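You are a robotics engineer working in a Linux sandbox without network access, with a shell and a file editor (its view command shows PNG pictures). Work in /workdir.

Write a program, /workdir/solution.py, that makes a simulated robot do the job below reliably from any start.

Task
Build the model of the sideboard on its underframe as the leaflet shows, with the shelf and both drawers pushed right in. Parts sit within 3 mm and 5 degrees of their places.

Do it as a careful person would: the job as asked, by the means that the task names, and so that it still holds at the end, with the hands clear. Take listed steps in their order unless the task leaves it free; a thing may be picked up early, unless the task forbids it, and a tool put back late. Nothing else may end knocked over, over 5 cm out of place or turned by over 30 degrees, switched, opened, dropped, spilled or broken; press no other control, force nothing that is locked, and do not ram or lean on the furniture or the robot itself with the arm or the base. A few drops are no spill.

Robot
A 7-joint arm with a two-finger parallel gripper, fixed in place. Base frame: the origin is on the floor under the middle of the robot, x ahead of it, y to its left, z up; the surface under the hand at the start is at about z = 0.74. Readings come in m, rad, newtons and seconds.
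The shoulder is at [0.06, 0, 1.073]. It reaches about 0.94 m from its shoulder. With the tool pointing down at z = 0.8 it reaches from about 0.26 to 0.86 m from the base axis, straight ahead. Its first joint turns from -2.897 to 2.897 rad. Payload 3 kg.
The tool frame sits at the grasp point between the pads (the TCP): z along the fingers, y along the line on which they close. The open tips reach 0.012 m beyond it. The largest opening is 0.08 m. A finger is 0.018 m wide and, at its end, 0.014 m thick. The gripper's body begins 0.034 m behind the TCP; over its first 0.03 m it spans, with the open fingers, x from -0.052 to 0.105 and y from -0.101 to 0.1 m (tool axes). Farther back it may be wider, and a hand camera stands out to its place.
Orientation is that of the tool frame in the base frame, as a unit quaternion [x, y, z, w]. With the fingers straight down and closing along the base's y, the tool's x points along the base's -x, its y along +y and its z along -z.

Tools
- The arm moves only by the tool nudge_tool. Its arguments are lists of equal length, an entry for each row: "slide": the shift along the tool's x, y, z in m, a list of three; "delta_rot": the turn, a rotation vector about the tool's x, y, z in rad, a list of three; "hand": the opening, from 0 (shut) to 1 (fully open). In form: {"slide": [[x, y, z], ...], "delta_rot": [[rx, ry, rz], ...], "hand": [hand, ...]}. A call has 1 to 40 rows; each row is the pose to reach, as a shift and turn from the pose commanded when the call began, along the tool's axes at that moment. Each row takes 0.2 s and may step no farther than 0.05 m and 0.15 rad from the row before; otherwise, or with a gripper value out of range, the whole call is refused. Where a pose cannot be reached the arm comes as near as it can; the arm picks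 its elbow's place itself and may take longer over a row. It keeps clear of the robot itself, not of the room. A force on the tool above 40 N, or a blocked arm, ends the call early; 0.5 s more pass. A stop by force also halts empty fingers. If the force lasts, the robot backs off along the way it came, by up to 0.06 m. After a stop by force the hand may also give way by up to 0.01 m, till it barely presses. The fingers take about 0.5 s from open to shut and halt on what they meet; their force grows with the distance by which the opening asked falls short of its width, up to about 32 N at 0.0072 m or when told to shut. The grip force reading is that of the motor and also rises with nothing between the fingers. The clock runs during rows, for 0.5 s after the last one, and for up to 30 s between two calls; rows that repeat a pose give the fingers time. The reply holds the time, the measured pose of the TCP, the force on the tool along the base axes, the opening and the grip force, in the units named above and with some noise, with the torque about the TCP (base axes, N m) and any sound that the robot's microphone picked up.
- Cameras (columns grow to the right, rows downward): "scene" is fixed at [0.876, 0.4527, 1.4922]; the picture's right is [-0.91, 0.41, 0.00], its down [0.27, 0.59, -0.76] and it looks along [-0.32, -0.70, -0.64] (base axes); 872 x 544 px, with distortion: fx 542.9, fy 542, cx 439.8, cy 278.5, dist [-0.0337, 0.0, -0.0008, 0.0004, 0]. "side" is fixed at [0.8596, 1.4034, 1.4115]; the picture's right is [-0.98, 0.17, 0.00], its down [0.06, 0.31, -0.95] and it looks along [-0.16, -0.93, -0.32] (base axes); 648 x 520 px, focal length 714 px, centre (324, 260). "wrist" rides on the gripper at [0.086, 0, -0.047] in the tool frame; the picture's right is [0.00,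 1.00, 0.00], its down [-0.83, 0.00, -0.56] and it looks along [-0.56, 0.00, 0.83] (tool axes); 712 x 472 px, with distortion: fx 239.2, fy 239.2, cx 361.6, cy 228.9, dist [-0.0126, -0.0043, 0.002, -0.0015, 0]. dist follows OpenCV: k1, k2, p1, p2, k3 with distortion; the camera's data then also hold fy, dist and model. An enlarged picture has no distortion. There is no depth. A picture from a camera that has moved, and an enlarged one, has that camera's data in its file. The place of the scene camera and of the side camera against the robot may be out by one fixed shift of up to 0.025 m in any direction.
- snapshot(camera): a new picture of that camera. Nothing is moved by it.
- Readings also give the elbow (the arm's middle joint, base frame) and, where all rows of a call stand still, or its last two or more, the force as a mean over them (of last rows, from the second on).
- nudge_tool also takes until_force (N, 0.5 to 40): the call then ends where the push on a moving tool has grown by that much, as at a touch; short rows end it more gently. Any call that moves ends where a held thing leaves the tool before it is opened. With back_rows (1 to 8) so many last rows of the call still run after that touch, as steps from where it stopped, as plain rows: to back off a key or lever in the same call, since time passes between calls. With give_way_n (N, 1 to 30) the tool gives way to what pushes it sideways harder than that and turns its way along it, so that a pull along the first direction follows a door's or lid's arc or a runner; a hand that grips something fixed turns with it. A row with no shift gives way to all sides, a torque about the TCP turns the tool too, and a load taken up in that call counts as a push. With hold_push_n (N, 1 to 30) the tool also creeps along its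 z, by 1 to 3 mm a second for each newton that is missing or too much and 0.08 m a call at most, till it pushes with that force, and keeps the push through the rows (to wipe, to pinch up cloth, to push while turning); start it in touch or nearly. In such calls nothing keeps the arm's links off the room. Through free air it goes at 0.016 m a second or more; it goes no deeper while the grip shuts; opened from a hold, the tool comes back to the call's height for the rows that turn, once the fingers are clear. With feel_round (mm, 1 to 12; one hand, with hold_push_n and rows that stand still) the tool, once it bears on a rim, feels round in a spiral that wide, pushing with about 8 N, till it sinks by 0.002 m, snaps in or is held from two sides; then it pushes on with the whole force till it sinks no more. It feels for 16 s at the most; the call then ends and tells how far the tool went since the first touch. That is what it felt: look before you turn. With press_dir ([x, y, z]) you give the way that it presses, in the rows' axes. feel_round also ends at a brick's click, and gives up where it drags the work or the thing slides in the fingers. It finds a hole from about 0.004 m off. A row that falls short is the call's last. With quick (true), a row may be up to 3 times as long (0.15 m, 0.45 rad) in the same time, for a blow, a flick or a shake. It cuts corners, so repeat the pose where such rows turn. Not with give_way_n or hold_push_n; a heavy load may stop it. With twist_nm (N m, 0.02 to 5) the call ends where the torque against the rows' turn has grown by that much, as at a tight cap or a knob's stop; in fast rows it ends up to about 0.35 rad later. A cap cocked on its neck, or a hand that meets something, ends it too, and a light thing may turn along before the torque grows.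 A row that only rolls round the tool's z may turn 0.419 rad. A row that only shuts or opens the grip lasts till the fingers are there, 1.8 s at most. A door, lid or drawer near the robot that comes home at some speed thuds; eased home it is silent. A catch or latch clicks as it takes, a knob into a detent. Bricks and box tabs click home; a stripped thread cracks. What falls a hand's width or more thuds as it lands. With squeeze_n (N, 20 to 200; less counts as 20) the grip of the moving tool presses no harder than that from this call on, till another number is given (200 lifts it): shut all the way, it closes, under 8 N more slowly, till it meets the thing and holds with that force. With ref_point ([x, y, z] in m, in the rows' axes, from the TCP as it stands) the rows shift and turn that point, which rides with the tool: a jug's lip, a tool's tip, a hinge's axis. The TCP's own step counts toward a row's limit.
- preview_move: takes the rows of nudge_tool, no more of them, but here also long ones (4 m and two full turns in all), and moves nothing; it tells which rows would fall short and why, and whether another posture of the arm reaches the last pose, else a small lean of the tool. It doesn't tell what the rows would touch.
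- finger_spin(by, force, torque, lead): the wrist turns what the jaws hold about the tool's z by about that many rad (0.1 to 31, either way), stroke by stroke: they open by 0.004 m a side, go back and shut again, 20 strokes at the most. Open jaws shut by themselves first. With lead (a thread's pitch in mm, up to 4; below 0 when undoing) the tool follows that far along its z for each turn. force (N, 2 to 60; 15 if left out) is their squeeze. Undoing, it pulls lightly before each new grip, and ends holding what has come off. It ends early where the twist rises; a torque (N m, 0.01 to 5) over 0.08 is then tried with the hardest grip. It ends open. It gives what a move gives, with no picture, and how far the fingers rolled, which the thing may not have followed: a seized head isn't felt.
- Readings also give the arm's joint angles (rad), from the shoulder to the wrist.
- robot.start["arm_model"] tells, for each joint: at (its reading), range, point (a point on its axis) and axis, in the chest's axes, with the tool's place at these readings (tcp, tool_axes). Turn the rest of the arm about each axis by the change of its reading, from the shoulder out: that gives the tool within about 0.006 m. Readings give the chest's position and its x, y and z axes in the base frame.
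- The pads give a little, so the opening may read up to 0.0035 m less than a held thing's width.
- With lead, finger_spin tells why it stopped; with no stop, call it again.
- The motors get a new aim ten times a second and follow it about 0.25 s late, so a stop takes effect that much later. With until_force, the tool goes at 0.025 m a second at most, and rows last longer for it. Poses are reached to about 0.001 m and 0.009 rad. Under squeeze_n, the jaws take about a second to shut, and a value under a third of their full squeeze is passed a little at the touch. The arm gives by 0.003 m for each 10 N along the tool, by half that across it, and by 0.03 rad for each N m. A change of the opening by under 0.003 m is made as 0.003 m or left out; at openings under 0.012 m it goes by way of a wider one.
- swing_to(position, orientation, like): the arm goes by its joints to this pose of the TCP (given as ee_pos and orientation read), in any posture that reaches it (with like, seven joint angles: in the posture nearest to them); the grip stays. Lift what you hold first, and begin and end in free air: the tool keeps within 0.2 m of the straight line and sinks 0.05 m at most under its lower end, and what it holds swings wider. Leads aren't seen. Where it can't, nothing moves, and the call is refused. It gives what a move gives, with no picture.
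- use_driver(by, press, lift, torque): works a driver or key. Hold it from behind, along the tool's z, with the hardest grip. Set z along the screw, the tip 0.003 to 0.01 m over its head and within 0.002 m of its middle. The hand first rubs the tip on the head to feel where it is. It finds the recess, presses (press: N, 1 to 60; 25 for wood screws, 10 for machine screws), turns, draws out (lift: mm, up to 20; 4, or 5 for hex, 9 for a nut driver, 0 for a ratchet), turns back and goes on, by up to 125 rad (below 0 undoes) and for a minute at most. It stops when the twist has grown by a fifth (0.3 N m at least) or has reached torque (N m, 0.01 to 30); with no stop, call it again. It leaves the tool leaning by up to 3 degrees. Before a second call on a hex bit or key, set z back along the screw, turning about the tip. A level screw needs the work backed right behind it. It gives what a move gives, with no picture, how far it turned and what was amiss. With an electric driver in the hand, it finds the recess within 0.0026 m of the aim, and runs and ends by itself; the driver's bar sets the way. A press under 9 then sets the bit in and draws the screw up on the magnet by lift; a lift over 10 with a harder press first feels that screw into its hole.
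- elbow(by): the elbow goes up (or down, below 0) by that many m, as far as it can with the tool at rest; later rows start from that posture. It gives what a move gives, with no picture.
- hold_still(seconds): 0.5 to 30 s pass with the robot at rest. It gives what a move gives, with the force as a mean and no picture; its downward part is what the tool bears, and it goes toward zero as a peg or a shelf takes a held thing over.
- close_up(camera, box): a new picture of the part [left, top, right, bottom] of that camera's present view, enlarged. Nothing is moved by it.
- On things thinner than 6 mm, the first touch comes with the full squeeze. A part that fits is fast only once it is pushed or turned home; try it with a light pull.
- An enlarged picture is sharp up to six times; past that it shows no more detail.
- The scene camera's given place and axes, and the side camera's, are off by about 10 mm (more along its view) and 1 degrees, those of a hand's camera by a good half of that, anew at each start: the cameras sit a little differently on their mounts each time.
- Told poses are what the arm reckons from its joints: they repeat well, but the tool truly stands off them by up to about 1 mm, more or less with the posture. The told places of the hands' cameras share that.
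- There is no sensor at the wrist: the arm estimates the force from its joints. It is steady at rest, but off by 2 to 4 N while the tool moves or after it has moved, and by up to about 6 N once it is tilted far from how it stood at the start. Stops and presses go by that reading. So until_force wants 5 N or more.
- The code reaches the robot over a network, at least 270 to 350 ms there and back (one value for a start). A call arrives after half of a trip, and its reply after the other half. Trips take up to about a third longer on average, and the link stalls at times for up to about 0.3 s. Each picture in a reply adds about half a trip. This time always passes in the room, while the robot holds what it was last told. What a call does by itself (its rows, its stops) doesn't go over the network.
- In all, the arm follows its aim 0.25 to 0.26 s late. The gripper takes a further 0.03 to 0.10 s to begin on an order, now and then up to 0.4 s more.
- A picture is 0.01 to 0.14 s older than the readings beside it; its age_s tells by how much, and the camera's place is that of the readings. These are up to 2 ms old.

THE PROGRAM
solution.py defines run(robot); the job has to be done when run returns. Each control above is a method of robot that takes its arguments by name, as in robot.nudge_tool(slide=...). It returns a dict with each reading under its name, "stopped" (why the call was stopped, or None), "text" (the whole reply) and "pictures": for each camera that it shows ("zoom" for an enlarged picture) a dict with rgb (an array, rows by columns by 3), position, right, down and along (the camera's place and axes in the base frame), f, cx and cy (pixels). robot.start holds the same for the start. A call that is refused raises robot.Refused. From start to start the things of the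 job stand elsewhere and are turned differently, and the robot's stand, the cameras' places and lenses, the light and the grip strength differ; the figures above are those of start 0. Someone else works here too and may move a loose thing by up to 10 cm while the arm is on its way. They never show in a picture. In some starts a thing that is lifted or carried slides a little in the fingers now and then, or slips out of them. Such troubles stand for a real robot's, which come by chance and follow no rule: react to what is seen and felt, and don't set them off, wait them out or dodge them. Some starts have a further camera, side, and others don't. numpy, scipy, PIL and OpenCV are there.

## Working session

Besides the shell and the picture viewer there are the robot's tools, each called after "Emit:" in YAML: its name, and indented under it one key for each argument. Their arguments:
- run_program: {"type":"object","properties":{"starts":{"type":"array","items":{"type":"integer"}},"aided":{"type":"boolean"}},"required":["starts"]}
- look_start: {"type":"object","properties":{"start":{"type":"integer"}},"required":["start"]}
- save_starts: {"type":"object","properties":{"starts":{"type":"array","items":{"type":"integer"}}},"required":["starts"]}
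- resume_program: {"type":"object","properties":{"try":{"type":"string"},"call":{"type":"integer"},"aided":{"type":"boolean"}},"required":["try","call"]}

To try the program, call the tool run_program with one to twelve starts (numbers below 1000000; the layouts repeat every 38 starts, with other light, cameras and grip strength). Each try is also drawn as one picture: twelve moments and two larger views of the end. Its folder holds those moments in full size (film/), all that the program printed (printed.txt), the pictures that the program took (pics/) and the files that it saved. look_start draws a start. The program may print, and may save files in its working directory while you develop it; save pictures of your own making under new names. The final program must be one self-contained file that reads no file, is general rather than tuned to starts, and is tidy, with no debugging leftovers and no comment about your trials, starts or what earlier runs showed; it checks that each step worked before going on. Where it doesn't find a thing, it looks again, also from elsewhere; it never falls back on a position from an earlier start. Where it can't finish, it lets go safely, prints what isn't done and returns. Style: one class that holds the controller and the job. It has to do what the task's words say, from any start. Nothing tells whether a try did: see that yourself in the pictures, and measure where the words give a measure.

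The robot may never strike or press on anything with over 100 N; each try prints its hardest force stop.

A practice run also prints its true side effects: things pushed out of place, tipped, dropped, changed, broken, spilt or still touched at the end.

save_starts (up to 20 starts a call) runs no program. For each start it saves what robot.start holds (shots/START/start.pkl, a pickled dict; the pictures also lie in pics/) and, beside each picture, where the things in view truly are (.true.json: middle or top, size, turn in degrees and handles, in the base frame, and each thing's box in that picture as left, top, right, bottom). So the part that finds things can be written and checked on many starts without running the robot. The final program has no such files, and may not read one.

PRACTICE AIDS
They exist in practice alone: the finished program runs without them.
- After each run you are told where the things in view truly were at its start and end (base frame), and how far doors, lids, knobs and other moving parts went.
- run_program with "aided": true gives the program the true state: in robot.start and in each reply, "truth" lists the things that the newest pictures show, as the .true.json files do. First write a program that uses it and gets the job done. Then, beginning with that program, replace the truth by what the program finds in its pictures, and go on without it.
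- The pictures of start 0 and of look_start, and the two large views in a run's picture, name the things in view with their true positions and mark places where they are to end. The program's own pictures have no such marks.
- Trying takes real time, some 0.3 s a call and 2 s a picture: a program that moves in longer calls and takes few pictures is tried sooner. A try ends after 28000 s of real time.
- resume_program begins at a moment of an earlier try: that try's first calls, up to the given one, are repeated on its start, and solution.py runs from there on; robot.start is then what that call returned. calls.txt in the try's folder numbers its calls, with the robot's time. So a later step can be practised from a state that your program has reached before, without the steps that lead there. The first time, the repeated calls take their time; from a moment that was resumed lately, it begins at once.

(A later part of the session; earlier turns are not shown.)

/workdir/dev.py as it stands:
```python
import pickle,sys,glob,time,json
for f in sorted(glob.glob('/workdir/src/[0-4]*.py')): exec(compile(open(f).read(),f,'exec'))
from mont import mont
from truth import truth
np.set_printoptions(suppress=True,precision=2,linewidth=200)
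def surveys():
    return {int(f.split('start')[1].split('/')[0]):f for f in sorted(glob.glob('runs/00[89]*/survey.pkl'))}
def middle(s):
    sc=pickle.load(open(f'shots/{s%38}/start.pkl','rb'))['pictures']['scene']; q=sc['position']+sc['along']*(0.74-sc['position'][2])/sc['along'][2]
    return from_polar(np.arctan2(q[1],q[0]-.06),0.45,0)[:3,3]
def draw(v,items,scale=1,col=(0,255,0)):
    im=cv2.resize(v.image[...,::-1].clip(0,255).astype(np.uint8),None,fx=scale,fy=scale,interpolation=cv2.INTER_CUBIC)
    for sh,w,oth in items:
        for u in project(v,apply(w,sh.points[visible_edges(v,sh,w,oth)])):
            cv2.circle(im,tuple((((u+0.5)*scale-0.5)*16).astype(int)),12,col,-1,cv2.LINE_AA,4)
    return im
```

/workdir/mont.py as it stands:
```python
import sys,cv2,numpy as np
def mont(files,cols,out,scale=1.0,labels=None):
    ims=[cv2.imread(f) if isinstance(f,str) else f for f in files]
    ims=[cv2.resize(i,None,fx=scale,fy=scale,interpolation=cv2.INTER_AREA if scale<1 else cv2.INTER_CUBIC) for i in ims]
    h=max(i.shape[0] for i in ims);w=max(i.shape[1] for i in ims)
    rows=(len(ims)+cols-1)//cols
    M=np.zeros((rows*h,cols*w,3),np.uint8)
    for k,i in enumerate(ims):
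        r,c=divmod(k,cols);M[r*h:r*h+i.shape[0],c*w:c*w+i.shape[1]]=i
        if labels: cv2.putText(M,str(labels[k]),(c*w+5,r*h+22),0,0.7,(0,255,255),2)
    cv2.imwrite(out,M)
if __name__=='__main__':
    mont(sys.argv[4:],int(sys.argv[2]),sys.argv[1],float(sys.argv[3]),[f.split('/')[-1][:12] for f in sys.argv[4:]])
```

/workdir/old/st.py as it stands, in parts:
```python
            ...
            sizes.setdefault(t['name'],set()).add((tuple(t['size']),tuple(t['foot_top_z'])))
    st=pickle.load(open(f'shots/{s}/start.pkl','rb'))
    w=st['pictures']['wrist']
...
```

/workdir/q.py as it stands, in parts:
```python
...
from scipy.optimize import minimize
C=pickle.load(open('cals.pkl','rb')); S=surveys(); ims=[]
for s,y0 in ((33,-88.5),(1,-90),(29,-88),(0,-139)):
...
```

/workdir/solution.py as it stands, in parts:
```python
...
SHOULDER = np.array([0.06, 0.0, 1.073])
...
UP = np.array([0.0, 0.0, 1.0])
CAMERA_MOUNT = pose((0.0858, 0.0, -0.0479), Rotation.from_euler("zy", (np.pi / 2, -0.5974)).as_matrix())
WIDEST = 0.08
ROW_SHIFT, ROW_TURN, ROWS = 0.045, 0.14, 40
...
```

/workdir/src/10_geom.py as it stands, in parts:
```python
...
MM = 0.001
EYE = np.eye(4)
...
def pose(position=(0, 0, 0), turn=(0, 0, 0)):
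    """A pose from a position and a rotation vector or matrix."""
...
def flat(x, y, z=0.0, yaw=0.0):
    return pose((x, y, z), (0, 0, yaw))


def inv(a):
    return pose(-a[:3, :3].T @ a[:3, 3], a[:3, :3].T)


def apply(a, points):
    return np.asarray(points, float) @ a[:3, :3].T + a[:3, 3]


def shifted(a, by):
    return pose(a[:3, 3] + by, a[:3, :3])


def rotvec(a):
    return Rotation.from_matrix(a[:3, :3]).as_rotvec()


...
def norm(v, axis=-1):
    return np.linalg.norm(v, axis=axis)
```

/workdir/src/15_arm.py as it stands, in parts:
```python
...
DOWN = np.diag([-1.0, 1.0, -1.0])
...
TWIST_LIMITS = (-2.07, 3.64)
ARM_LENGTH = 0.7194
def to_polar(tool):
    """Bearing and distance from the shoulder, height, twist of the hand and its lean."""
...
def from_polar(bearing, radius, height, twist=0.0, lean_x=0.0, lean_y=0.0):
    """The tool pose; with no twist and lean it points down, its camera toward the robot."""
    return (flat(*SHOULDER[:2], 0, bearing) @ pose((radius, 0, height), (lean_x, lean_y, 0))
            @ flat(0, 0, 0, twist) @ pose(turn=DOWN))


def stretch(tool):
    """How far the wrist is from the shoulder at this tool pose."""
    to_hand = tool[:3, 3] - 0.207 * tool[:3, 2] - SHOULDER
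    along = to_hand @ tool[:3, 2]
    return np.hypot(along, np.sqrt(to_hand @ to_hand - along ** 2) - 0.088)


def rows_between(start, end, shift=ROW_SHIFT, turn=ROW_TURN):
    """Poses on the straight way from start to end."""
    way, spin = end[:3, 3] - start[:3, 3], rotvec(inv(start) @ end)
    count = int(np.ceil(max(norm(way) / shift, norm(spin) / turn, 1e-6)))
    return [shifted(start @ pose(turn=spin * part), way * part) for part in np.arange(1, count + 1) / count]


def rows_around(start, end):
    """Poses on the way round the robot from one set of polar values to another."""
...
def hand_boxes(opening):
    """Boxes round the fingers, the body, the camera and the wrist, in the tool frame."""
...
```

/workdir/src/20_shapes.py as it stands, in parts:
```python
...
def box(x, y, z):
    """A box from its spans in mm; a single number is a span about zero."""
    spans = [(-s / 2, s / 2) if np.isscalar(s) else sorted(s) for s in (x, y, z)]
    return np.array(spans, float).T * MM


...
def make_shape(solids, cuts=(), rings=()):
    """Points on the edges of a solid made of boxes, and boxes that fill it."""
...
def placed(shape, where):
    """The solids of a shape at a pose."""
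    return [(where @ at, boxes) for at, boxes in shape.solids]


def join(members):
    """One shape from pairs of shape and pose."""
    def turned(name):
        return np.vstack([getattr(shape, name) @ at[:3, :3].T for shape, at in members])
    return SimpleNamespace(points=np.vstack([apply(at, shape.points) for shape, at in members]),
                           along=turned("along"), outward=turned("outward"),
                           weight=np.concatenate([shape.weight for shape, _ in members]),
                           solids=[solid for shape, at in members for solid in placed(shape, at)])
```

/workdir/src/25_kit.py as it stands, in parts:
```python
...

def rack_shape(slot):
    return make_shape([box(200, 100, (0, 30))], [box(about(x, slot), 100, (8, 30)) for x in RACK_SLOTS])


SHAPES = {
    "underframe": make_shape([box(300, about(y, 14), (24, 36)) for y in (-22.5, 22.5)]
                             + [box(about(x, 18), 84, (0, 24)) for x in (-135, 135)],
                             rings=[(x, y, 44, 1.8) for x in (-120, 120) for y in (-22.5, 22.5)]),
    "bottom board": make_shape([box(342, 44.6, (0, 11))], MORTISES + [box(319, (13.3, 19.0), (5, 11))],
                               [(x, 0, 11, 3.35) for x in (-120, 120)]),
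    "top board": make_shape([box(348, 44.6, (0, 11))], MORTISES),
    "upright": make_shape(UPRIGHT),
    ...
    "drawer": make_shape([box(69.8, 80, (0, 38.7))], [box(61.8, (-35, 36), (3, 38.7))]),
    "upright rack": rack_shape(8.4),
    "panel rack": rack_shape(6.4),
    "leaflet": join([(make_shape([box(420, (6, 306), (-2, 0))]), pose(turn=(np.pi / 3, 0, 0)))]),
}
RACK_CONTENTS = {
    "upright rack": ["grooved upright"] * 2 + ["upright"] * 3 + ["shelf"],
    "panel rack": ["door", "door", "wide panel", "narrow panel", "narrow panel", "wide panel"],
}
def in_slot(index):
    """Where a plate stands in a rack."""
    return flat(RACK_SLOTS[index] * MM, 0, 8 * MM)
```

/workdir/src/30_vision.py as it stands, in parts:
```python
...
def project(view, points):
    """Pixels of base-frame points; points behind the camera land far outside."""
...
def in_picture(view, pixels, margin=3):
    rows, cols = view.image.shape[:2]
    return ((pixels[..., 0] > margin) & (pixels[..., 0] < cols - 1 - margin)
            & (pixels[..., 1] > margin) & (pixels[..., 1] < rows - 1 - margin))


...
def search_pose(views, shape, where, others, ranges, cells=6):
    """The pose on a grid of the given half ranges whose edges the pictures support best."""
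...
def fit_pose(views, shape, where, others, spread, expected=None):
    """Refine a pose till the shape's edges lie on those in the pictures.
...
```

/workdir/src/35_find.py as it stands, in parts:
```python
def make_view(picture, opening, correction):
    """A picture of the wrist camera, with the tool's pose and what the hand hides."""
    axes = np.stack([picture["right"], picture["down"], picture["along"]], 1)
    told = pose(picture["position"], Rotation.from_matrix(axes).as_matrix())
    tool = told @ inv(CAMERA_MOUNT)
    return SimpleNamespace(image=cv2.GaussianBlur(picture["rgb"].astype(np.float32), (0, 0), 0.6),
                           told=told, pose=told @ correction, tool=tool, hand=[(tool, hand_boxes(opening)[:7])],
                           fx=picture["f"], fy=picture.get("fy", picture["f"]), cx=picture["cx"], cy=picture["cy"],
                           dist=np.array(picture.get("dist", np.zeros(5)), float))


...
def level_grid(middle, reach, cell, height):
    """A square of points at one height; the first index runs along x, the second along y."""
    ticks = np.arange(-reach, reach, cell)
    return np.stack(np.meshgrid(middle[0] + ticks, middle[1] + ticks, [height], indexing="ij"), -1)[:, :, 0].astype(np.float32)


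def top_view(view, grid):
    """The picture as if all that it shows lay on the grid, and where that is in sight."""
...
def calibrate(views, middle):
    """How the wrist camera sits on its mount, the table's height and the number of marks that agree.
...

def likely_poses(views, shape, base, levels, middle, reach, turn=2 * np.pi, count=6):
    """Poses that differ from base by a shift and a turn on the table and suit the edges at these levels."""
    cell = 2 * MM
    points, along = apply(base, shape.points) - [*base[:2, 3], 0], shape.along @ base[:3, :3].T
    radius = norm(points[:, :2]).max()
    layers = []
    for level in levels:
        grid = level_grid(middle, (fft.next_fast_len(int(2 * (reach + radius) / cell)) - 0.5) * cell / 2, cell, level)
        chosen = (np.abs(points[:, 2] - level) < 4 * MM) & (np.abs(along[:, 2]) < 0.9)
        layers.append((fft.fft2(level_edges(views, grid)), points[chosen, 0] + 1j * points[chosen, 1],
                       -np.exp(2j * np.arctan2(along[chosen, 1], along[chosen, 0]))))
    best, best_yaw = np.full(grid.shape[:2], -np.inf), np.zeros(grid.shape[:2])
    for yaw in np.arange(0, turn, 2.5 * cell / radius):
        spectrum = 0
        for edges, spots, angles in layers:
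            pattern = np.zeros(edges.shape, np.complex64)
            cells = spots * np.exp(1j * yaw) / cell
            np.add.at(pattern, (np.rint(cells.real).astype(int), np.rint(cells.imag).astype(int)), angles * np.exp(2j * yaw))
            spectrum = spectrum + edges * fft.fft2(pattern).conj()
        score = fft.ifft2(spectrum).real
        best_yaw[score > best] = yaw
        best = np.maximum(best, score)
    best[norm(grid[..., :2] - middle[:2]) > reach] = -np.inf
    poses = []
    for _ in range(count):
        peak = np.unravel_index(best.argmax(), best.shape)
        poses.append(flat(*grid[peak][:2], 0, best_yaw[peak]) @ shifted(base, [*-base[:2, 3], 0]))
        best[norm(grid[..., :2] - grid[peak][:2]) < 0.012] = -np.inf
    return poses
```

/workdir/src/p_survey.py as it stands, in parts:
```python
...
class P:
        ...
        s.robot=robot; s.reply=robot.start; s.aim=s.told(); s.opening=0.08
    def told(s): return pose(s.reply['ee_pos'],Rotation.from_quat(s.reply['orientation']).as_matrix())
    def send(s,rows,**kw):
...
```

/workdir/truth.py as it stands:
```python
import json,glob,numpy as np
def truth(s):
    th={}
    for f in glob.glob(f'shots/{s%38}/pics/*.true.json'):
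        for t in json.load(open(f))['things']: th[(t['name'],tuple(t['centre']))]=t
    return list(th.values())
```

```bash
cd /workdir; python3 - <<'E'
s=open('src/35_find.py').read()
s=s.replace("middle, reach, turn=2 * np.pi, count=6):","middle, reach, count=8):")
s=s.replace("""    cell = 2 * MM
    points, along = apply(base""","""    points, along = apply(base""")
s=s.replace("""    radius = norm(points[:, :2]).max()
""","""    radius = norm(points[:, :2]).max()
    cell = max(2 * MM, radius / 70)
""")
s=s.replace("np.arange(0, turn, 2.5 * cell / radius)","np.arange(0, 2 * np.pi, min(2.5 * cell / radius, 0.08))")
s=s.replace("< 0.012] = -np.inf","< radius / 6] = -np.inf")
open('src/35_find.py','w').write(s)
s=open('src/25_kit.py').read()
s=s.replace('''    "leaflet": join([(make_shape([box(420, (6, 306), (-2, 0))]), pose(turn=(np.pi / 3, 0, 0)))]),
}''','''    "leaflet": join([(make_shape([box(420, (6, 306), (-2, 0)), box((8, 191), (30, 80), (0, 0.3))]), LEAFLET_SLOPE)]),
    "other leaflet": join([(make_shape([box(420, (6, 306), (-2, 0))]), LEAFLET_SLOPE)]),
}
# Heights of the edges by which a thing is found from above.
LEVELS = {"underframe": (36,), "bottom board": (11,), "top board": (11,), "drawer": (38.7,), "upright rack": (30, 104.5, 115),
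          "panel rack": (30, 102), "leaflet": (5, 26, 69, 265), "other leaflet": (5, 265)}''')
s=s.replace("\n\n\ndef rack_shape","\nLEAFLET_SLOPE = pose(turn=(np.pi / 3, 0, 0))\nHALF_TURN = flat(0, 0, 0, np.pi)\n\n\ndef rack_shape")
open('src/25_kit.py','w').write(s)
E
cat >> src/20_shapes.py <<'E'
def clearance(solids, obstacles, far=0.05):
    """A lower bound of the distance between two sets of solids; below zero they overlap."""
    def unpack(group):
        return (np.vstack([apply(at, boxes.mean(1)) for at, boxes in group]),
                np.vstack([np.repeat(at[None, :3, :3], len(boxes), 0) for at, boxes in group]).transpose(0, 2, 1),
                np.vstack([(boxes[:, 1] - boxes[:, 0]) / 2 for _, boxes in group]))
    (middle_a, axes_a, half_a), (middle_b, axes_b, half_b) = unpack(solids), unpack(obstacles)
    outside = np.abs(np.einsum("abk,bjk->abj", middle_a[:, None] - middle_b, axes_b)) - half_b
    a, b = np.nonzero(norm(np.maximum(outside, 0)) - norm(half_a)[:, None] < far)
    crossed = np.cross(axes_a[a, :, None], axes_b[b, None]).reshape(-1, 9, 3)
    ways = np.hstack([axes_a[a], axes_b[b], crossed / np.maximum(norm(crossed), 1e-3)[..., None]])
    gaps = np.abs(np.einsum("nwk,nk->nw", ways, middle_a[a] - middle_b[b]))
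    for axes, half in ((axes_a[a], half_a[a]), (axes_b[b], half_b[b])):
        gaps -= np.einsum("nwj,nj->nw", np.abs(ways @ axes.transpose(0, 2, 1)), half)
    return min(gaps.max(1).min(initial=far), far) if len(a) else far


E
cat > src/50_robot.py <<'E'
# ---------------------------------------------------------------- the job

LYING = np.array([5 * MM, 5 * MM, 0.3 * MM, 0.002, 0.002, 0.1])
ROBOT_COLUMN = (EYE, np.array([box((-150, 170), 280, (0, 1200))]))


class Stuck(Exception):
    """The job can't go on."""


class Lost(Exception):
    """The part is no longer in the fingers."""


class Sideboard:
    """Drives the arm and builds the model."""

    def __init__(self, robot):
        self.robot = robot
        self.reply = robot.start
        self.offset = np.zeros(3)
        self.offsets = []
        self.aim = self.tool()
        self.aim_doubt = 1.0
        self.opening = WIDEST
        self.correction = EYE
        self.table = TABLE_HEIGHT
        self.things = []
        self.held = None
        self.hold = EYE

    # ------------------------------------------------------------ moving

    def tool(self):
        """The measured pose of the tool, in the frame in which the wrist camera is told."""
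        return pose(self.reply["ee_pos"] + self.offset, Rotation.from_quat(self.reply["orientation"]).as_matrix())

    def send(self, rows, free=True, **options):
        """Go through these poses; tells whether the arm got to the last one.

        Rows count from the commanded pose, which is never told, so it is reckoned along and
        drawn toward the readings whenever the tool stands free.
        """
        while rows:
            steps = list(itertools.takewhile(lambda step: norm(rotvec(step)) < 2.9, (inv(self.aim) @ row for row in rows[:ROWS])))
            self.reply = self.robot.nudge_tool(slide=[step[:3, 3].tolist() for step in steps],
                                               delta_rot=[rotvec(step).tolist() for step in steps],
                                               hand=[self.opening / WIDEST] * len(steps), **options)
            self.aim, rows = rows[len(steps) - 1], rows[len(steps):]
            miss = inv(self.aim) @ self.tool()
            if self.reply["stopped"] or norm(miss[:3, 3]) > 0.012 or norm(rotvec(miss)) > 0.06:
                self.aim, self.aim_doubt = self.tool(), 1.0
                return False
            if free:
                way = max(norm(step[:3, 3]) for step in steps)
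                shift_doubt = self.aim_doubt * (1 + (way / 0.08) ** 2)
                self.aim = self.aim @ pose(miss[:3, 3] * shift_doubt / (1 + shift_doubt),
                                           rotvec(miss) * self.aim_doubt / (1 + self.aim_doubt))
                self.aim_doubt = self.aim_doubt / (1 + self.aim_doubt) + 0.002
        return True

    def line(self, goal, step=0.02, rest=1, **options):
        return self.send(rows_between(self.aim, goal, step) + [goal] * rest, **options)

    def set_hand(self, opening, **options):
        self.opening = float(np.clip(opening, 0, WIDEST))
        self.send([self.aim], free=False, **options)

    def moving_solids(self, tools, opening=None, hold=None):
        """The hand, and the part in it, at each of these tool poses."""
        boxes = hand_boxes(max(self.opening, self.reply["gripper_width"]) if opening is None else opening)
        solids = [(tool, boxes) for tool in tools]
        if self.held and opening is None:
            solids += [(tool @ self.hold, SHAPES[self.held.kind].hull[None]) for tool in tools]
        return solids

    def solids(self, *without):
        """All that stands on the table."""
        return [solid for thing in self.things if thing is not self.held and not any(thing is other for other in without)
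                for solid in placed(SHAPES[thing.kind], thing.pose)]

    def obstacles(self, *without):
        return self.solids(*without) + [ROBOT_COLUMN, (flat(0, 0, self.table), np.array([box(3000, 3000, (-100, 0))]))]

    def travel(self, goal):
        """Go up, round the robot clear of all things, and down to the goal."""
        start, end = to_polar(self.aim), to_polar(goal)
        obstacles = self.obstacles()
        if norm(goal[:3, 3] - self.aim[:3, 3]) > 0.15:
            obstacles.append((flat(0, 0, self.table), np.array([box(3000, 3000, (0, 70))])))
        best = None
        for height, radius in itertools.product(max(start[2], end[2]) + np.array([0, 0.03, 0.06, 0.1, 0.15, 0.2, 0.27]), (None, 0.5, 0.42)):
            stops = [np.r_[p[0], r or p[1], height, p[3:]] for p, r in ((start, None), (start, radius), (end, radius), (end, None))]
            rows = [row for a, b in zip(stops, stops[1:]) if np.any(a != b) for row in rows_around(a, b)]
            room = clearance(self.moving_solids(rows or [goal]), obstacles)
            if best is None or room > best[0] + 2 * MM:
                best = room, from_polar(*stops[0]), rows
            if room > 0.015:
                break
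        _, raised, rows = best
        rise = rows_between(self.aim, raised, 0.03) + [raised] if raised[2, 3] > self.aim[2, 3] + MM else []
        rows = rise + rows
        rows += rows_between(rows[-1] if rows else self.aim, goal, 0.03)
        return self.send(rows + [goal])

    # ------------------------------------------------------------ seeing

    def look(self, points=None):
        """A view from the wrist, enlarged to these points if any are given."""
        reply = None
        if points is not None:
            view = make_view(self.robot.start["pictures"]["wrist"], 0, self.correction)
            view.pose = self.tool() @ CAMERA_MOUNT @ self.correction
            size = np.array(view.image.shape[1::-1])
            pixels = project(view, points)
            pixels = pixels[in_picture(view, pixels)]
            if len(pixels):
                low, high = pixels.min(0), pixels.max(0)
                half = size / 2 * np.clip(((high - low + 30) / size).max(), 0.17, 1)
                middle = np.clip((low + high) / 2, half, size - half)
                if half[0] < 0.42 * size[0]:
                    reply = self.robot.close_up(camera="wrist", box=np.r_[middle - half, middle + half].astype(int).tolist())
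        reply = reply or self.robot.snapshot(camera="wrist")
        view = make_view(next(iter(reply["pictures"].values())), self.reply["gripper_width"], self.correction)
        self.offsets.append(view.tool[:3, 3] - self.reply["ee_pos"])
        change = np.median(self.offsets[-9:], 0) - self.offset
        self.offset, self.aim = self.offset + change, shifted(self.aim, change)
        if self.held:
            view.hand += placed(SHAPES[self.held.kind], view.tool @ self.hold)
        return view

    def add(self, kind, where, base=None, seat=None):
        self.things.append(SimpleNamespace(kind=kind, pose=where, base=base, seat=seat))
        return self.things[-1]

    def all_of(self, kind):
        return [thing for thing in self.things if thing.kind == kind]

    def members(self, base):
        return [thing for thing in self.things if thing.base is base]

    def whole(self, base):
        """The shape of a thing with all that sits in it."""
        return join([(SHAPES[base.kind], EYE)] + [(SHAPES[part.kind], inv(base.pose) @ part.pose) for part in self.members(base)])

    def shift_whole(self, base, where):
        change = where @ inv(base.pose)
        for thing in [base] + self.members(base):
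            thing.pose = change @ thing.pose

    def find(self, views, shape, levels, middle, reach, others, base=None):
        """The best supported place on the table for a shape, apart from the other things."""
        base = flat(0, 0, self.table) if base is None else base
        best = SimpleNamespace(support=0.0)
        for guess in likely_poses(views, shape, base, self.table + np.array(levels) * MM, middle, reach):
            if others and clearance(placed(shape, guess), others) < -4 * MM:
                continue
            for turned in (guess, guess @ HALF_TURN):
                fit = fit_pose(views, shape, search_pose(views, shape, turned, others, (5 * MM, 5 * MM, 0, 0, 0, 0.04), 4), others, LYING)
                if fit.count > 40 and fit.support > best.support:
                    best = fit
        return best

    def survey(self):
        """Look over the table, learn how the camera sits, and find the kit."""
        scene = self.robot.start["pictures"]["scene"]
        spot = scene["position"] + scene["along"] * (self.table - scene["position"][2]) / scene["along"][2]
        bearing = np.arctan2(*(spot - SHOULDER)[1::-1])
        middle = from_polar(bearing, 0.45, self.table)[:3, 3]
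        side = 1 if to_polar(self.aim)[0] > bearing else -1
        self.line(shifted(self.aim, UP * (1.1 - self.aim[2, 3])), 0.04, 0)
        tours = ([(0.65 * side, 0.38, 1.08), (0.55 * side, 0.54, 1.1, 0.9 * side), (0.1 * side, 0.52, 1.08, 1.7), (0, 0.42, 1.1, 3.0, 0, -0.3),
                  (0, 0.36, 1.04), (-0.1 * side, 0.52, 1.08, -1.5), (-0.55 * side, 0.54, 1.1, -0.9 * side), (-0.65 * side, 0.38, 1.08)],
                 [(-side, 0.5, 1.06, 0.8), (-0.3 * side, 0.45, 1.03, 0.5), (0.3 * side, 0.45, 1.03, -0.5), (side, 0.5, 1.06, -0.8)])
        views = []
        for tour in tours:
            for turn, *rest in tour:
                self.travel(from_polar(bearing + turn, *rest))
                views.append(self.look())
            self.correction, self.table, marks = calibrate(views, middle)
            if marks > 60 and self.find_kit(views, middle):
                return
        raise Stuck("the kit was not found on the table")

    def find_kit(self, views, middle):
        self.things = []
        wanted = [("bottom board", 0.7)] * 2 + [("top board", 0.7)] * 2 + [("underframe", 0.65), ("upright rack", 0.55), ("panel rack", 0.55)]
        for kind, least in wanted + [("drawer", 0.62)] * 2 + [("leaflet", 0.6), ("other leaflet", 0.75)]:
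            contents = RACK_CONTENTS.get(kind, [])
            shape = join([(SHAPES[kind], EYE)] + [(SHAPES[name], in_slot(k)) for k, name in enumerate(contents)])
            fit = self.find(views, shape, LEVELS[kind], middle, 0.9 if "leaflet" in kind else 0.65, self.solids())
            if fit.support > least:
                if kind == "underframe" and fit.pose[:3, 1] @ (fit.pose[:3, 3] - SHOULDER) < 0:
                    fit.pose = fit.pose @ HALF_TURN
                base = self.add(kind, fit.pose)
                for k, name in enumerate(contents):
                    self.add(name, fit.pose @ in_slot(k), base, in_slot(k))
            elif "leaflet" not in kind:
                return False
        return True

E
sed -i "s#src/\[0-4\]#src/[0-8]#" dev.py; mv src/p_survey.py old/
cat > t_find.py <<'E'
from dev import *
C=pickle.load(open('cals.pkl','rb')); S=surveys()
of=Sideboard.find
def f(self,*a,**k):
    r=of(self,*a,**k); print('%.2f'%r.support,end=' '); return r
Sideboard.find=f; ims=[]
for s in map(int,sys.argv[1:]):
    V=[make_view(d['pic'],0.08,C[s][0]) for d in pickle.load(open(S[s],'rb'))]; m=middle(s); t=time.time(); print('start',s,end=': ')
    job=Sideboard(SimpleNamespace(start=pickle.load(open(f'shots/{s}/start.pkl','rb')))); ok=job.find_kit(V,m)
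    T=truth(s); e=[]
    for th in job.things:
        c=[norm(np.array(t['centre'][:2])-th.pose[:2,3]) for t in T if th.kind.split()[0] in t['name'] and th.kind.split()[-1] in t['name']]
        if c: e.append(min(c)*1e3)
    print(ok,'maxerr %.1f'%max(e),'%.0fs'%(time.time()-t))
    pickle.dump(job.things,open(f'v/things{s}.pkl','wb'))
    G=level_grid(m,0.8,0.003,0.75); T=[top_view(v,G) for v in V]; A=np.ma.median(np.ma.array([t[0] for t in T],mask=~np.array([t[1] for t in T])[...,None].repeat(3,-1)),0).filled(0)[...,::-1].astype(np.uint8).copy()
    for th in job.things:
        for p in (apply(th.pose,SHAPES[th.kind].points)[:,:2]-G[0,0,:2])/0.003:
            if 0<p.min() and p.max()<len(A): A[int(p[0]),int(p[1])]=(0,255,0)
    cv2.imwrite(f'v/top{s}.png',A[::-1,::-1])
E
(python3 t_find.py 0 13 2 33 1 15 19 > v/l1 2>&1 &  python3 t_find.py 21 24 29 31 35 6 9 > v/l2 2>&1; wait); cat v/l1 v/l2
```

```text
start 0: 0.87 0.87 0.93 0.93 0.88 0.83 0.82 0.86 0.85 0.86 0.99 True maxerr 1.3 64s
start 13: 0.90 0.89 0.91 0.90 0.88 0.83 0.89 0.91 0.89 0.97 0.54 True maxerr 1.7 69s
start 2: 0.89 0.89 0.94 0.93 0.89 0.84 0.85 0.87 0.86 0.96 0.60 True maxerr 1.5 61s
start 33: 0.89 0.87 0.93 0.93 0.86 0.82 0.82 0.86 0.86 0.83 0.95 True maxerr 1.8 64s
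start 1: 0.88 0.86 0.93 0.93 0.90 0.83 0.85 0.89 0.86 0.88 0.60 True maxerr 2.5 64s
start 15: 0.89 0.87 0.86 0.82 0.84 0.80 0.86 0.87 0.82 0.90 0.51 True maxerr 1.2 63s
start 19: 0.93 0.89 0.90 0.85 0.89 0.83 0.86 0.87 0.84 0.95 0.54 True maxerr 2.8 66s
start 21: 0.90 0.88 0.92 0.92 0.88 0.82 0.89 0.90 0.88 0.91 0.54 True maxerr 1.5 70s
start 24: 0.91 0.90 0.92 0.90 0.91 0.83 0.84 0.87 0.87 0.87 0.60 True maxerr 1.1 62s
start 29: 0.87 0.87 0.94 0.91 0.87 0.82 0.83 0.88 0.86 0.87 0.98 True maxerr 2.2 61s
start 31: 0.92 0.92 0.92 0.91 0.90 0.84 0.88 0.90 0.89 0.94 0.51 True maxerr 1.8 65s
start 35: 0.91 0.89 0.92 0.90 0.87 0.76 0.82 0.85 0.84 0.81 0.99 True maxerr 2.0 70s
start 6: 0.88 0.86 0.89 0.86 0.85 0.78 0.75 0.82 0.82 0.81 0.47 True maxerr 2.5 68s
start 9: 0.87 0.86 0.94 0.93 0.88 0.84 0.84 0.88 0.88 0.88 0.63 True maxerr 2.7 65s
```

```bash
cd /workdir; python3 mont.py v/a.png 4 0.85 v/top{0,2,6,9,13,19,21,24,31,33,35,29}.png
```

```text
(no output)
```

View /workdir/v/a.png

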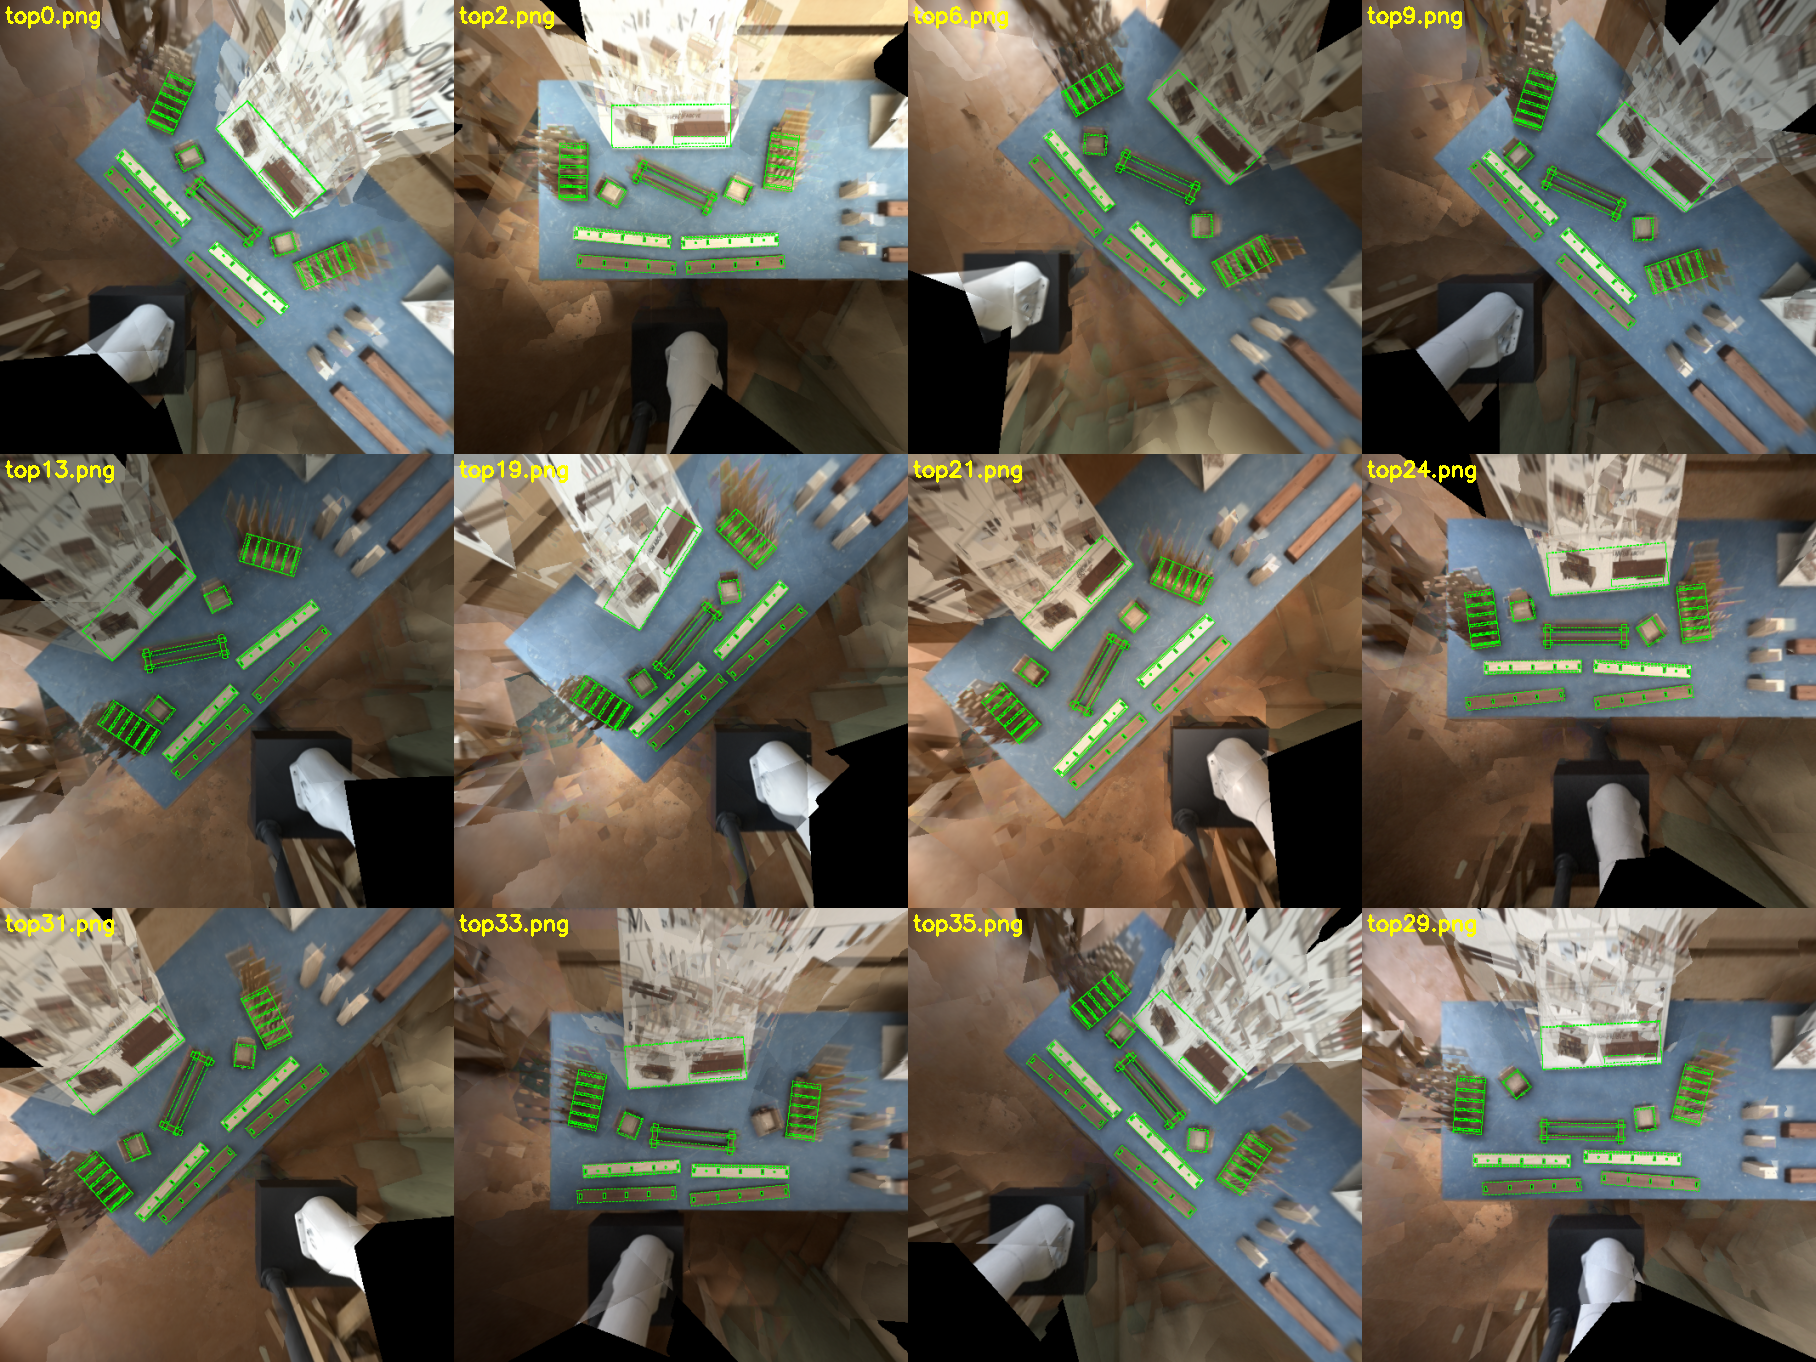

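```bash
cd /workdir; python3 - <<'E'
s=open('src/35_find.py').read()
s=s.replace("middle, reach, count=8):","middle, reach, turn, count=10):").replace("np.arange(0, 2 * np.pi, min(","np.arange(0, turn, min(")
open('src/35_find.py','w').write(s)
s=open('src/25_kit.py').read()
s=s.replace('''    "other leaflet": join([(make_shape([box(420, (6, 306), (-2, 0))]), LEAFLET_SLOPE)]),\n''','').replace(''', "other leaflet": (5, 265)}''','}')
open('src/25_kit.py','w').write(s)
s=open('src/20_shapes.py').read()
s=s.replace('''    return SimpleNamespace(points=np.vstack([apply(at, shape.points) for shape, at in members]),
''','''    points = np.vstack([apply(at, shape.points) for shape, at in members])
    return SimpleNamespace(points=points, hull=np.array([points.min(0), points.max(0)]),
''')
open('src/20_shapes.py','w').write(s)
s=open('src/50_robot.py').read()
a=s.index("    def find(self"); b=s.index("    def survey(self")
s=s[:a]+'''    def find(self, views, shape, levels, middle, reach, without=(), two_ways=True, base=None):
        """Places on the table for a shape, clear of the known things and of each other, the best first."""
        base = flat(0, 0, self.table) if base is None else base
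        others = self.solids(*without)
        taken = [(thing.pose, SHAPES[thing.kind].hull[None]) for thing in self.things if self.stands(thing, without)] + [ROBOT_COLUMN]
        fits, seen = [], []
        for guess in likely_poses(views, shape, base, self.table + np.array(levels) * MM, middle, reach, np.pi if two_ways else 2 * np.pi):
            if clearance([(guess, shape.hull[None])], taken) > -8 * MM:
                guess = search_pose(views, shape, guess, others, (5 * MM, 5 * MM, 0, 0, 0, 0.04), 4)
                fits += [fit_pose(views, shape, guess @ turn, others, LYING) for turn in (EYE, HALF_TURN)[:1 + two_ways]]
        for fit in sorted(fits, key=lambda fit: -fit.support):
            if fit.count > 40 and clearance([(fit.pose, shape.hull[None])], taken) > -8 * MM:
                seen.append(fit)
                taken.append((fit.pose, shape.hull[None]))
        return seen

'''+s[b:]
a=s.index("    def find_kit(self")
s=s[:a]+'''    def find_kit(self, views, middle):
        self.things = []
        for kind, number, least in (("bottom board", 2, 0.7), ("top board", 2, 0.7), ("underframe", 1, 0.65), ("upright rack", 1, 0.55),
                                    ("panel rack", 1, 0.55), ("drawer", 2, 0.62), ("leaflet", 1, 0.6)):
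            contents = RACK_CONTENTS.get(kind, [])
            shape = join([(SHAPES[kind], EYE)] + [(SHAPES[name], in_slot(k)) for k, name in enumerate(contents)])
            fits = self.find(views, shape, LEVELS[kind], middle, 0.65, two_ways=kind not in ("upright rack", "leaflet"))[:number]
            if len(fits) < number or fits[-1].support < least:
                return False
            for fit in fits:
                if kind == "underframe" and fit.pose[:3, 1] @ (fit.pose[:3, 3] - SHOULDER) < 0:
                    fit.pose = fit.pose @ HALF_TURN
                base = self.add(kind, fit.pose)
                for k, name in enumerate(contents):
                    self.add(name, fit.pose @ in_slot(k), base, in_slot(k))
        self.model = self.all_of("underframe")[0]
        return True

'''
s=s.replace('''    def solids(self, *without):
        """All that stands on the table."""
        return [solid for thing in self.things if thing is not self.held and not any(thing is other for other in without)
                for solid in placed(SHAPES[thing.kind], thing.pose)]
''','''    def stands(self, thing, without=()):
        return not any(thing is other for other in (self.held, *without))

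    def solids(self, *without):
        """All that stands on the table."""
        return [solid for thing in self.things if self.stands(thing, without) for solid in placed(SHAPES[thing.kind], thing.pose)]
''')
s=s.replace("        self.held = None\n","        self.model = None\n        self.held = None\n",1)
open('src/50_robot.py','w').write(s)
E
cat > src/60_handle.py <<'E'
    def measure(self, views, thing, spread, search=None, whole=False):
        """Fit a thing, or the thing with all that sits in it, to the views; nothing is changed by it."""
        shape = self.whole(thing) if whole else SHAPES[thing.kind]
        others = self.solids(thing, *(self.members(thing) if whole else ()))
        where = thing.pose if search is None else search_pose(views, shape, thing.pose, others, search)
        return fit_pose(views, shape, where, others, spread, thing.pose)

    def locate(self, view, base):
        """Bring a thing on the table, with all that sits in it, up to date from this view."""
        fit = self.measure([view], base, LYING, (4 * MM, 4 * MM, 0, 0, 0, 0.025), whole=True)
        if fit.count < 40 or fit.support < 0.55:
            return False
        self.shift_whole(base, fit.pose)
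        return True

    def measure_hold(self, view):
        """See how the part sits in the fingers: it may have slid along the pads and turned about their axis."""
        shape = SHAPES[self.held.kind]
        in_hand = join([(shape, self.hold)])
        bare = SimpleNamespace(**{**vars(view), "hand": view.hand[:1]})
        where = search_pose([bare], in_hand, view.tool, [], (2 * MM, 0, 2 * MM, 0, 0.03, 0))
        fit = fit_pose([bare], in_hand, where, [], np.array([1.5 * MM, 0.6 * MM, 1.0 * MM, 0.006, 0.02, 0.006]), view.tool)
        self.hold = inv(view.tool) @ fit.pose @ self.hold
        view.hand = bare.hand + placed(shape, view.tool @ self.hold)
        return fit

    # ------------------------------------------------------------ handling

    def strain(self, tool):
        """Zero where the arm gets to this pose with ease, above one where it may not."""
        twist = to_polar(tool)[3]
        return (max(0, stretch(tool) - ARM_LENGTH + 0.02) / 0.012
                + max(0, TWIST_LIMITS[0] + 0.3 - twist, twist - TWIST_LIMITS[1] + 0.3) / 0.7)

    def crowding(self, tool, opening, *without):
        """Zero where the hand has room at this pose, above one where it would touch something."""
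        room = clearance(self.moving_solids([tool], opening), self.solids(*without))
        return max(0, 4 * MM - room) / (4 * MM) + 0.1 * max(0, 0.02 - room) / 0.02

    def choose(self, parts, seats, grips, opening):
        """The part, seat and grip that are easiest for the arm at both ends of the way."""
        def cost(option):
            part, seat, grip = option
            start, end = part.pose @ grip, self.model.pose @ seat @ grip
            return (self.strain(start) + self.strain(end) + self.crowding(start, opening, part)
                    + 0.03 * abs(to_polar(start)[3] - to_polar(end)[3]) + 0.03 * abs(to_polar(end)[3]))
        return min(itertools.product(parts, seats, grips), key=cost)

    def take(self, part, grip, opening, width, rise):
        """Look at a part from above its grip, close on it and lift it; tells whether that worked."""
        base = part.base or part
        self.opening = opening
        self.travel(shifted(part.pose @ grip, UP * 0.07))
        view = self.look(apply(base.pose, SHAPES[base.kind].points) if base is not part else None)
        if not self.locate(view, base):
            return False
        if base is not part:
            part.pose = self.measure([view], part, np.array([0.3 * MM, 2 * MM, 0.2 * MM, 0.002, 0.004, 0.004])).pose
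        goal = part.pose @ grip
        depth = apply(part.pose, SHAPES[part.kind].points)[:, 2].max() - goal[2, 3] + 0.012
        self.line(shifted(goal, UP * (depth + 6 * MM)))
        if not self.line(goal, 4 * MM, until_force=9):
            return False
        self.set_hand(0)
        if abs(self.reply["gripper_width"] - width + 1.5 * MM) > 2.6 * MM:
            return False
        self.held, self.hold, part.base = part, inv(grip), None
        self.send(rows_between(self.aim, shifted(self.aim, UP * rise), 0.012))
        return True

    def sight(self, seat, aside, points):
        """From beside the seat, see both the part in the hand and the model."""
        self.travel(shifted(self.model.pose @ seat @ inv(self.hold), self.model.pose[:3, :3] @ aside))
        view = self.look(None if points is None else apply(self.model.pose, points))
        self.measure_hold(view)
        self.locate(view, self.model)
        return view

    def steady(self, goal, tolerance, axes=(1, 1, 1)):
        """Go to the goal, and turn off it and back till the tool's attitude is right about the given axes."""
        self.line(goal)
        for _ in range(6):
            error = rotvec(inv(goal) @ self.tool())
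            if norm(error * axes) < tolerance:
                break
            self.send([goal @ pose(turn=-error / norm(error) * 0.012)] + [goal] * 2)

    def let_go(self, opening, seat):
        part = self.held
        part.pose, part.base, part.seat = self.tool() @ self.hold, self.model, seat
        self.set_hand(opening)
        self.held = None
        return part

E
cat > src/90_dev.py <<'E'
import pickle, time, traceback, os
np.set_printoptions(suppress=True, precision=2, linewidth=200)
LOG = open('log.txt', 'w')
def log(*a):
    print(*a, file=LOG, flush=True)
def pv(a):
    return '[%s | %s]' % (' '.join('%.2f' % v for v in a[:3, 3] * 1e3), ' '.join('%.1f' % v for v in rotvec(a) * 1e3))
class Spy:
    def __init__(s, robot, n): s.r = robot; s.n = n; s.start = robot.start; s.Refused = robot.Refused
    def __getattr__(s, name):
        def call(**kw):
            s.n += 1
            return getattr(s.r, name)(**kw)
        return call
def overlay(v, items, name):
    im = np.ascontiguousarray(v.image[..., ::-1].clip(0, 255).astype(np.uint8))
    for pts, col in items:
        for u in project(v, pts):
            if abs(u).max() < 1e4: cv2.circle(im, tuple((u * 16).astype(int)), 10, col, -1, cv2.LINE_AA, 4)
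    cv2.imwrite(name, im, [cv2.IMWRITE_JPEG_QUALITY, 90])
_fit = fit_pose
def fit_pose(views, shape, where, others, spread, expected=None):
    r = _fit(views, shape, where, others, spread, expected)
    if len(views) == 1 and r.count and hasattr(views[0], 'marks'):
        views[0].marks.append((apply(r.pose, shape.points[r.detail[0][0][1]]), [(0, 255, 0), (255, 0, 255), (0, 255, 255), (255, 255, 0)][len(views[0].marks) % 4]))
    return r
class Dev(Sideboard):
    last = None
    def flush(s):
        if s.last is not None and s.last.marks: overlay(s.last, s.last.marks, 'fit%04d.jpg' % s.last.n)
    def look(s, points=None):
        s.flush(); v = super().look(points); v.marks = []; v.n = s.robot.n; s.last = v
        log('%4d look f%.0f off %s' % (s.robot.n, v.fx, pv(inv(s.tool()) @ v.tool)))
        return v
    def send(s, rows, free=True, **o):
        g = rows[-1]; r = super().send(rows, free, **o); p = s.reply
        rel = pv(inv(s.model.pose) @ s.tool() @ s.hold) if s.held and norm((s.tool() - s.model.pose)[:2, 3]) < 0.25 else ''
        e = s.tool(); F = p.get('mean force', p['force'])
        log('%4d t%.0f send n%d %s err %s F%s T%s w%.1f %s %s' % (s.robot.n, p['time'], len(rows), o or '', pv(pose(e[:3, 3] - g[:3, 3], e[:3, :3] @ g[:3, :3].T)), list(F), list(p['torque']), p['gripper_width'] * 1e3, rel, p['stopped'] or ('' if r else 'MISS')))
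        extra = [k for k in p if k not in KEYS]
        if extra: log('      ', {k: p[k] for k in extra})
        return r
    def measure(s, views, thing, *a, **k):
        r = super().measure(views, thing, *a, **k)
        log('     measure %s%s sup %.2f n%d d %s doubt %s' % (thing.kind, '+' if k.get('whole') else '', r.support, r.count, pv(inv(thing.pose) @ r.pose), r.doubt * 1e3))
        return r
    def measure_hold(s, view, *a, **k):
        h = s.hold; r = super().measure_hold(view, *a, **k)
        log('     hold sup %.2f n%d d(tool) %s doubt %s' % (r.support, r.count, pv(s.hold @ inv(h)), r.doubt * 1e3))
        return r
    def ck(s, label=''):
        d = {k: v for k, v in vars(s).items() if k not in ('robot', 'last')}
        d['reply'] = {k: v for k, v in s.reply.items() if k != 'pictures'}
        pickle.dump(d, open('ck%04d.pkl' % s.robot.n, 'wb')); log('CK', s.robot.n, label, 'real %.0f' % (time.time() - T0))
    def ext(s, P, size, cam='scene'):
        pic = s.fixed.get(cam)
        if pic is None: return
        d = np.array(P) - pic['position']; z = d @ pic['along']; u = pic['f'] * d @ pic['right'] / z + pic['cx']; v = pic['f'] * d @ pic['down'] / z + pic['cy']; w = pic['f'] * size / z
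        try: s.robot.close_up(camera=cam, box=[int(max(0, u - w)), int(max(0, v - w * .62)), int(u + w), int(v + w * .62)])
        except s.robot.Refused as e: log('ext refused', e)
KEYS = {'stopped', 'text', 'time', 'ee_pos', 'orientation', 'force', 'torque', 'gripper_width', 'finger_force', 'joint angles', 'elbow', 'chest position', 'chest axes', 'pictures', 'mean force', 'truth', "joints allow a turn about the tool's z of"}
T0 = time.time()
def run(robot):
    if RESUME:
        job = Dev.__new__(Dev); vars(job).update(pickle.load(open(RESUME, 'rb'))); job.robot = Spy(robot, int(RESUME[-8:-4]))
    else:
        job = Dev(Spy(robot, 0)); job.fixed = {k: {a: b for a, b in p.items() if a != 'rgb'} for k, p in robot.start['pictures'].items()}
    try:
        main(job)
    except Exception:
        log(traceback.format_exc()); print(traceback.format_exc()[-600:])
    job.flush(); log('END real %.0f' % (time.time() - T0))
E
python3 - <<'E'
s=open('/workdir/src/50_robot.py').read()
s=s.replace('''            view = make_view(self.robot.start["pictures"]["wrist"], 0, self.correction)
            view.pose = self.tool() @ CAMERA_MOUNT @ self.correction
''','''            view = self.lens
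            view.pose = self.tool() @ CAMERA_MOUNT @ self.correction
''').replace("        self.correction = EYE\n","        self.correction = EYE\n        self.lens = make_view(robot.start[\"pictures\"][\"wrist\"], WIDEST, EYE)\n",1)
s=s.replace('''def __init__(self, robot):
        self.robot = robot
''','''def __init__(self, robot):
        self.robot = robot
''')
open('/workdir/src/50_robot.py','w').write(s)
s=open('/workdir/src/90_dev.py').read()
s=s.replace("        pickle.dump(d,","        d['lens'] = SimpleNamespace(**{**vars(s.lens), 'image': np.zeros((472, 712, 1), np.uint8)})\n        pickle.dump(d,")
open('/workdir/src/90_dev.py','w').write(s)
E
cat >> src/15_arm.py <<'E'
def grip_at(x, y, z, yaw=0.0, lean=0.0):
    """A tool pose in a part's frame (mm): with no yaw it closes along y, its camera toward -x."""
    return flat(x * MM, y * MM, z * MM, yaw) @ pose(turn=DOWN) @ pose(turn=(0, lean, 0))


E
cat > build.py <<'E'
import sys,glob,os
src=''.join(open(f).read() for f in sorted(glob.glob('/workdir/src/[0-8]*.py')))
if sys.argv[1]=='final':
    src=''.join(l for l in src.splitlines(True) if '#DEV' not in l).rstrip()+'\n'
else:
    res=os.path.abspath(glob.glob(f'/workdir/runs/{sys.argv[2]}*/ck{int(sys.argv[3]):04d}.pkl')[0]) if len(sys.argv)>2 else None
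    src+='\n'+open('/workdir/src/90_dev.py').read()+f'\nRESUME={res!r}\n'+open(sys.argv[1]).read()
compile(src,'solution.py','exec'); open('/workdir/solution.py','w').write(src)
E
mkdir -p x; cat > x/e1.py <<'E'
def board(s, kind, seat, depth):
    parts=[p for p in s.all_of(kind) if p.base is None]
    part,seat,grip=s.choose(parts,[seat],[grip_at(0,0,23-depth,y) for y in (0,np.pi)],0.052)
    log('take',s.take(part,grip,0.052,0.0446,0.05))
    side=np.sign((seat@grip)[0,0])
    s.sight(seat,np.array([side*0.04,-np.sign(seat[1,3])*0.04,0.04]),None)
    goal=s.model.pose@seat@inv(s.hold)
    s.steady(shifted(goal,UP*0.012),0.004)
    s.line(shifted(goal,UP*(0.0055 if depth<6 else 0.0005)),0.002,until_force=6)
    s.measure_hold(s.look())
    s.let_go(0.052,seat); part.pose=s.model.pose@seat
    s.line(shifted(s.aim,UP*0.08))
    v=s.look(); s.locate(v,s.model); part.pose=s.measure([v],part,np.array([.5,.5,2,10,10,4])*MM).pose
def main(s):
    s.survey(); s.ck('surveyed')
    if s.fixed['scene']['position'][1]>0:
        for part in s.all_of('top board'):
            grip=min([grip_at(0,0,14,y) for y in (0,np.pi)],key=lambda g:abs(to_polar(part.pose@g)[3]-1.5))
            log('take',s.take(part,grip,0.052,0.0446,0.05)); s.measure_hold(s.look())
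            b=to_polar(s.model.pose)[0]; s.travel(from_polar(b,0.42,1.15,np.pi/2))
            s.travel(from_polar(b,0.55,1.15,np.pi/2,0,-1.9)); s.ext(s.aim[:3,3],0.2); s.ext(s.aim[:3,3],0.2,'side')
            s.travel(from_polar(b,0.42,1.15,np.pi/2))
            s.travel(shifted(part.pose@grip,UP*0.02)); s.line(part.pose@grip,0.003); s.set_hand(0.052); s.held=None
        return
    board(s,'bottom board',flat(0,0.0225,0.036),9); s.ck('b1')
    board(s,'bottom board',flat(0,-0.0225,0.036,np.pi),5); s.ck('b2')
E
python3 build.py x/e1.py && python3 t_find.py 33
```

```text
Traceback (most recent call last):
  File "/workdir/t_find.py", line 1, in <module>
    from dev import *
  File "/workdir/dev.py", line 2, in <module>
    for f in sorted(glob.glob('/workdir/src/[0-8]*.py')): exec(compile(open(f).read(),f,'exec'))
                                                               ~~~~~~~^^^^^^^^^^^^^^^^^^^^^^^^^
  File "/workdir/src/60_handle.py", line 1
    def measure(self, views, thing, spread, search=None, whole=False):
IndentationError: unexpected indent
```

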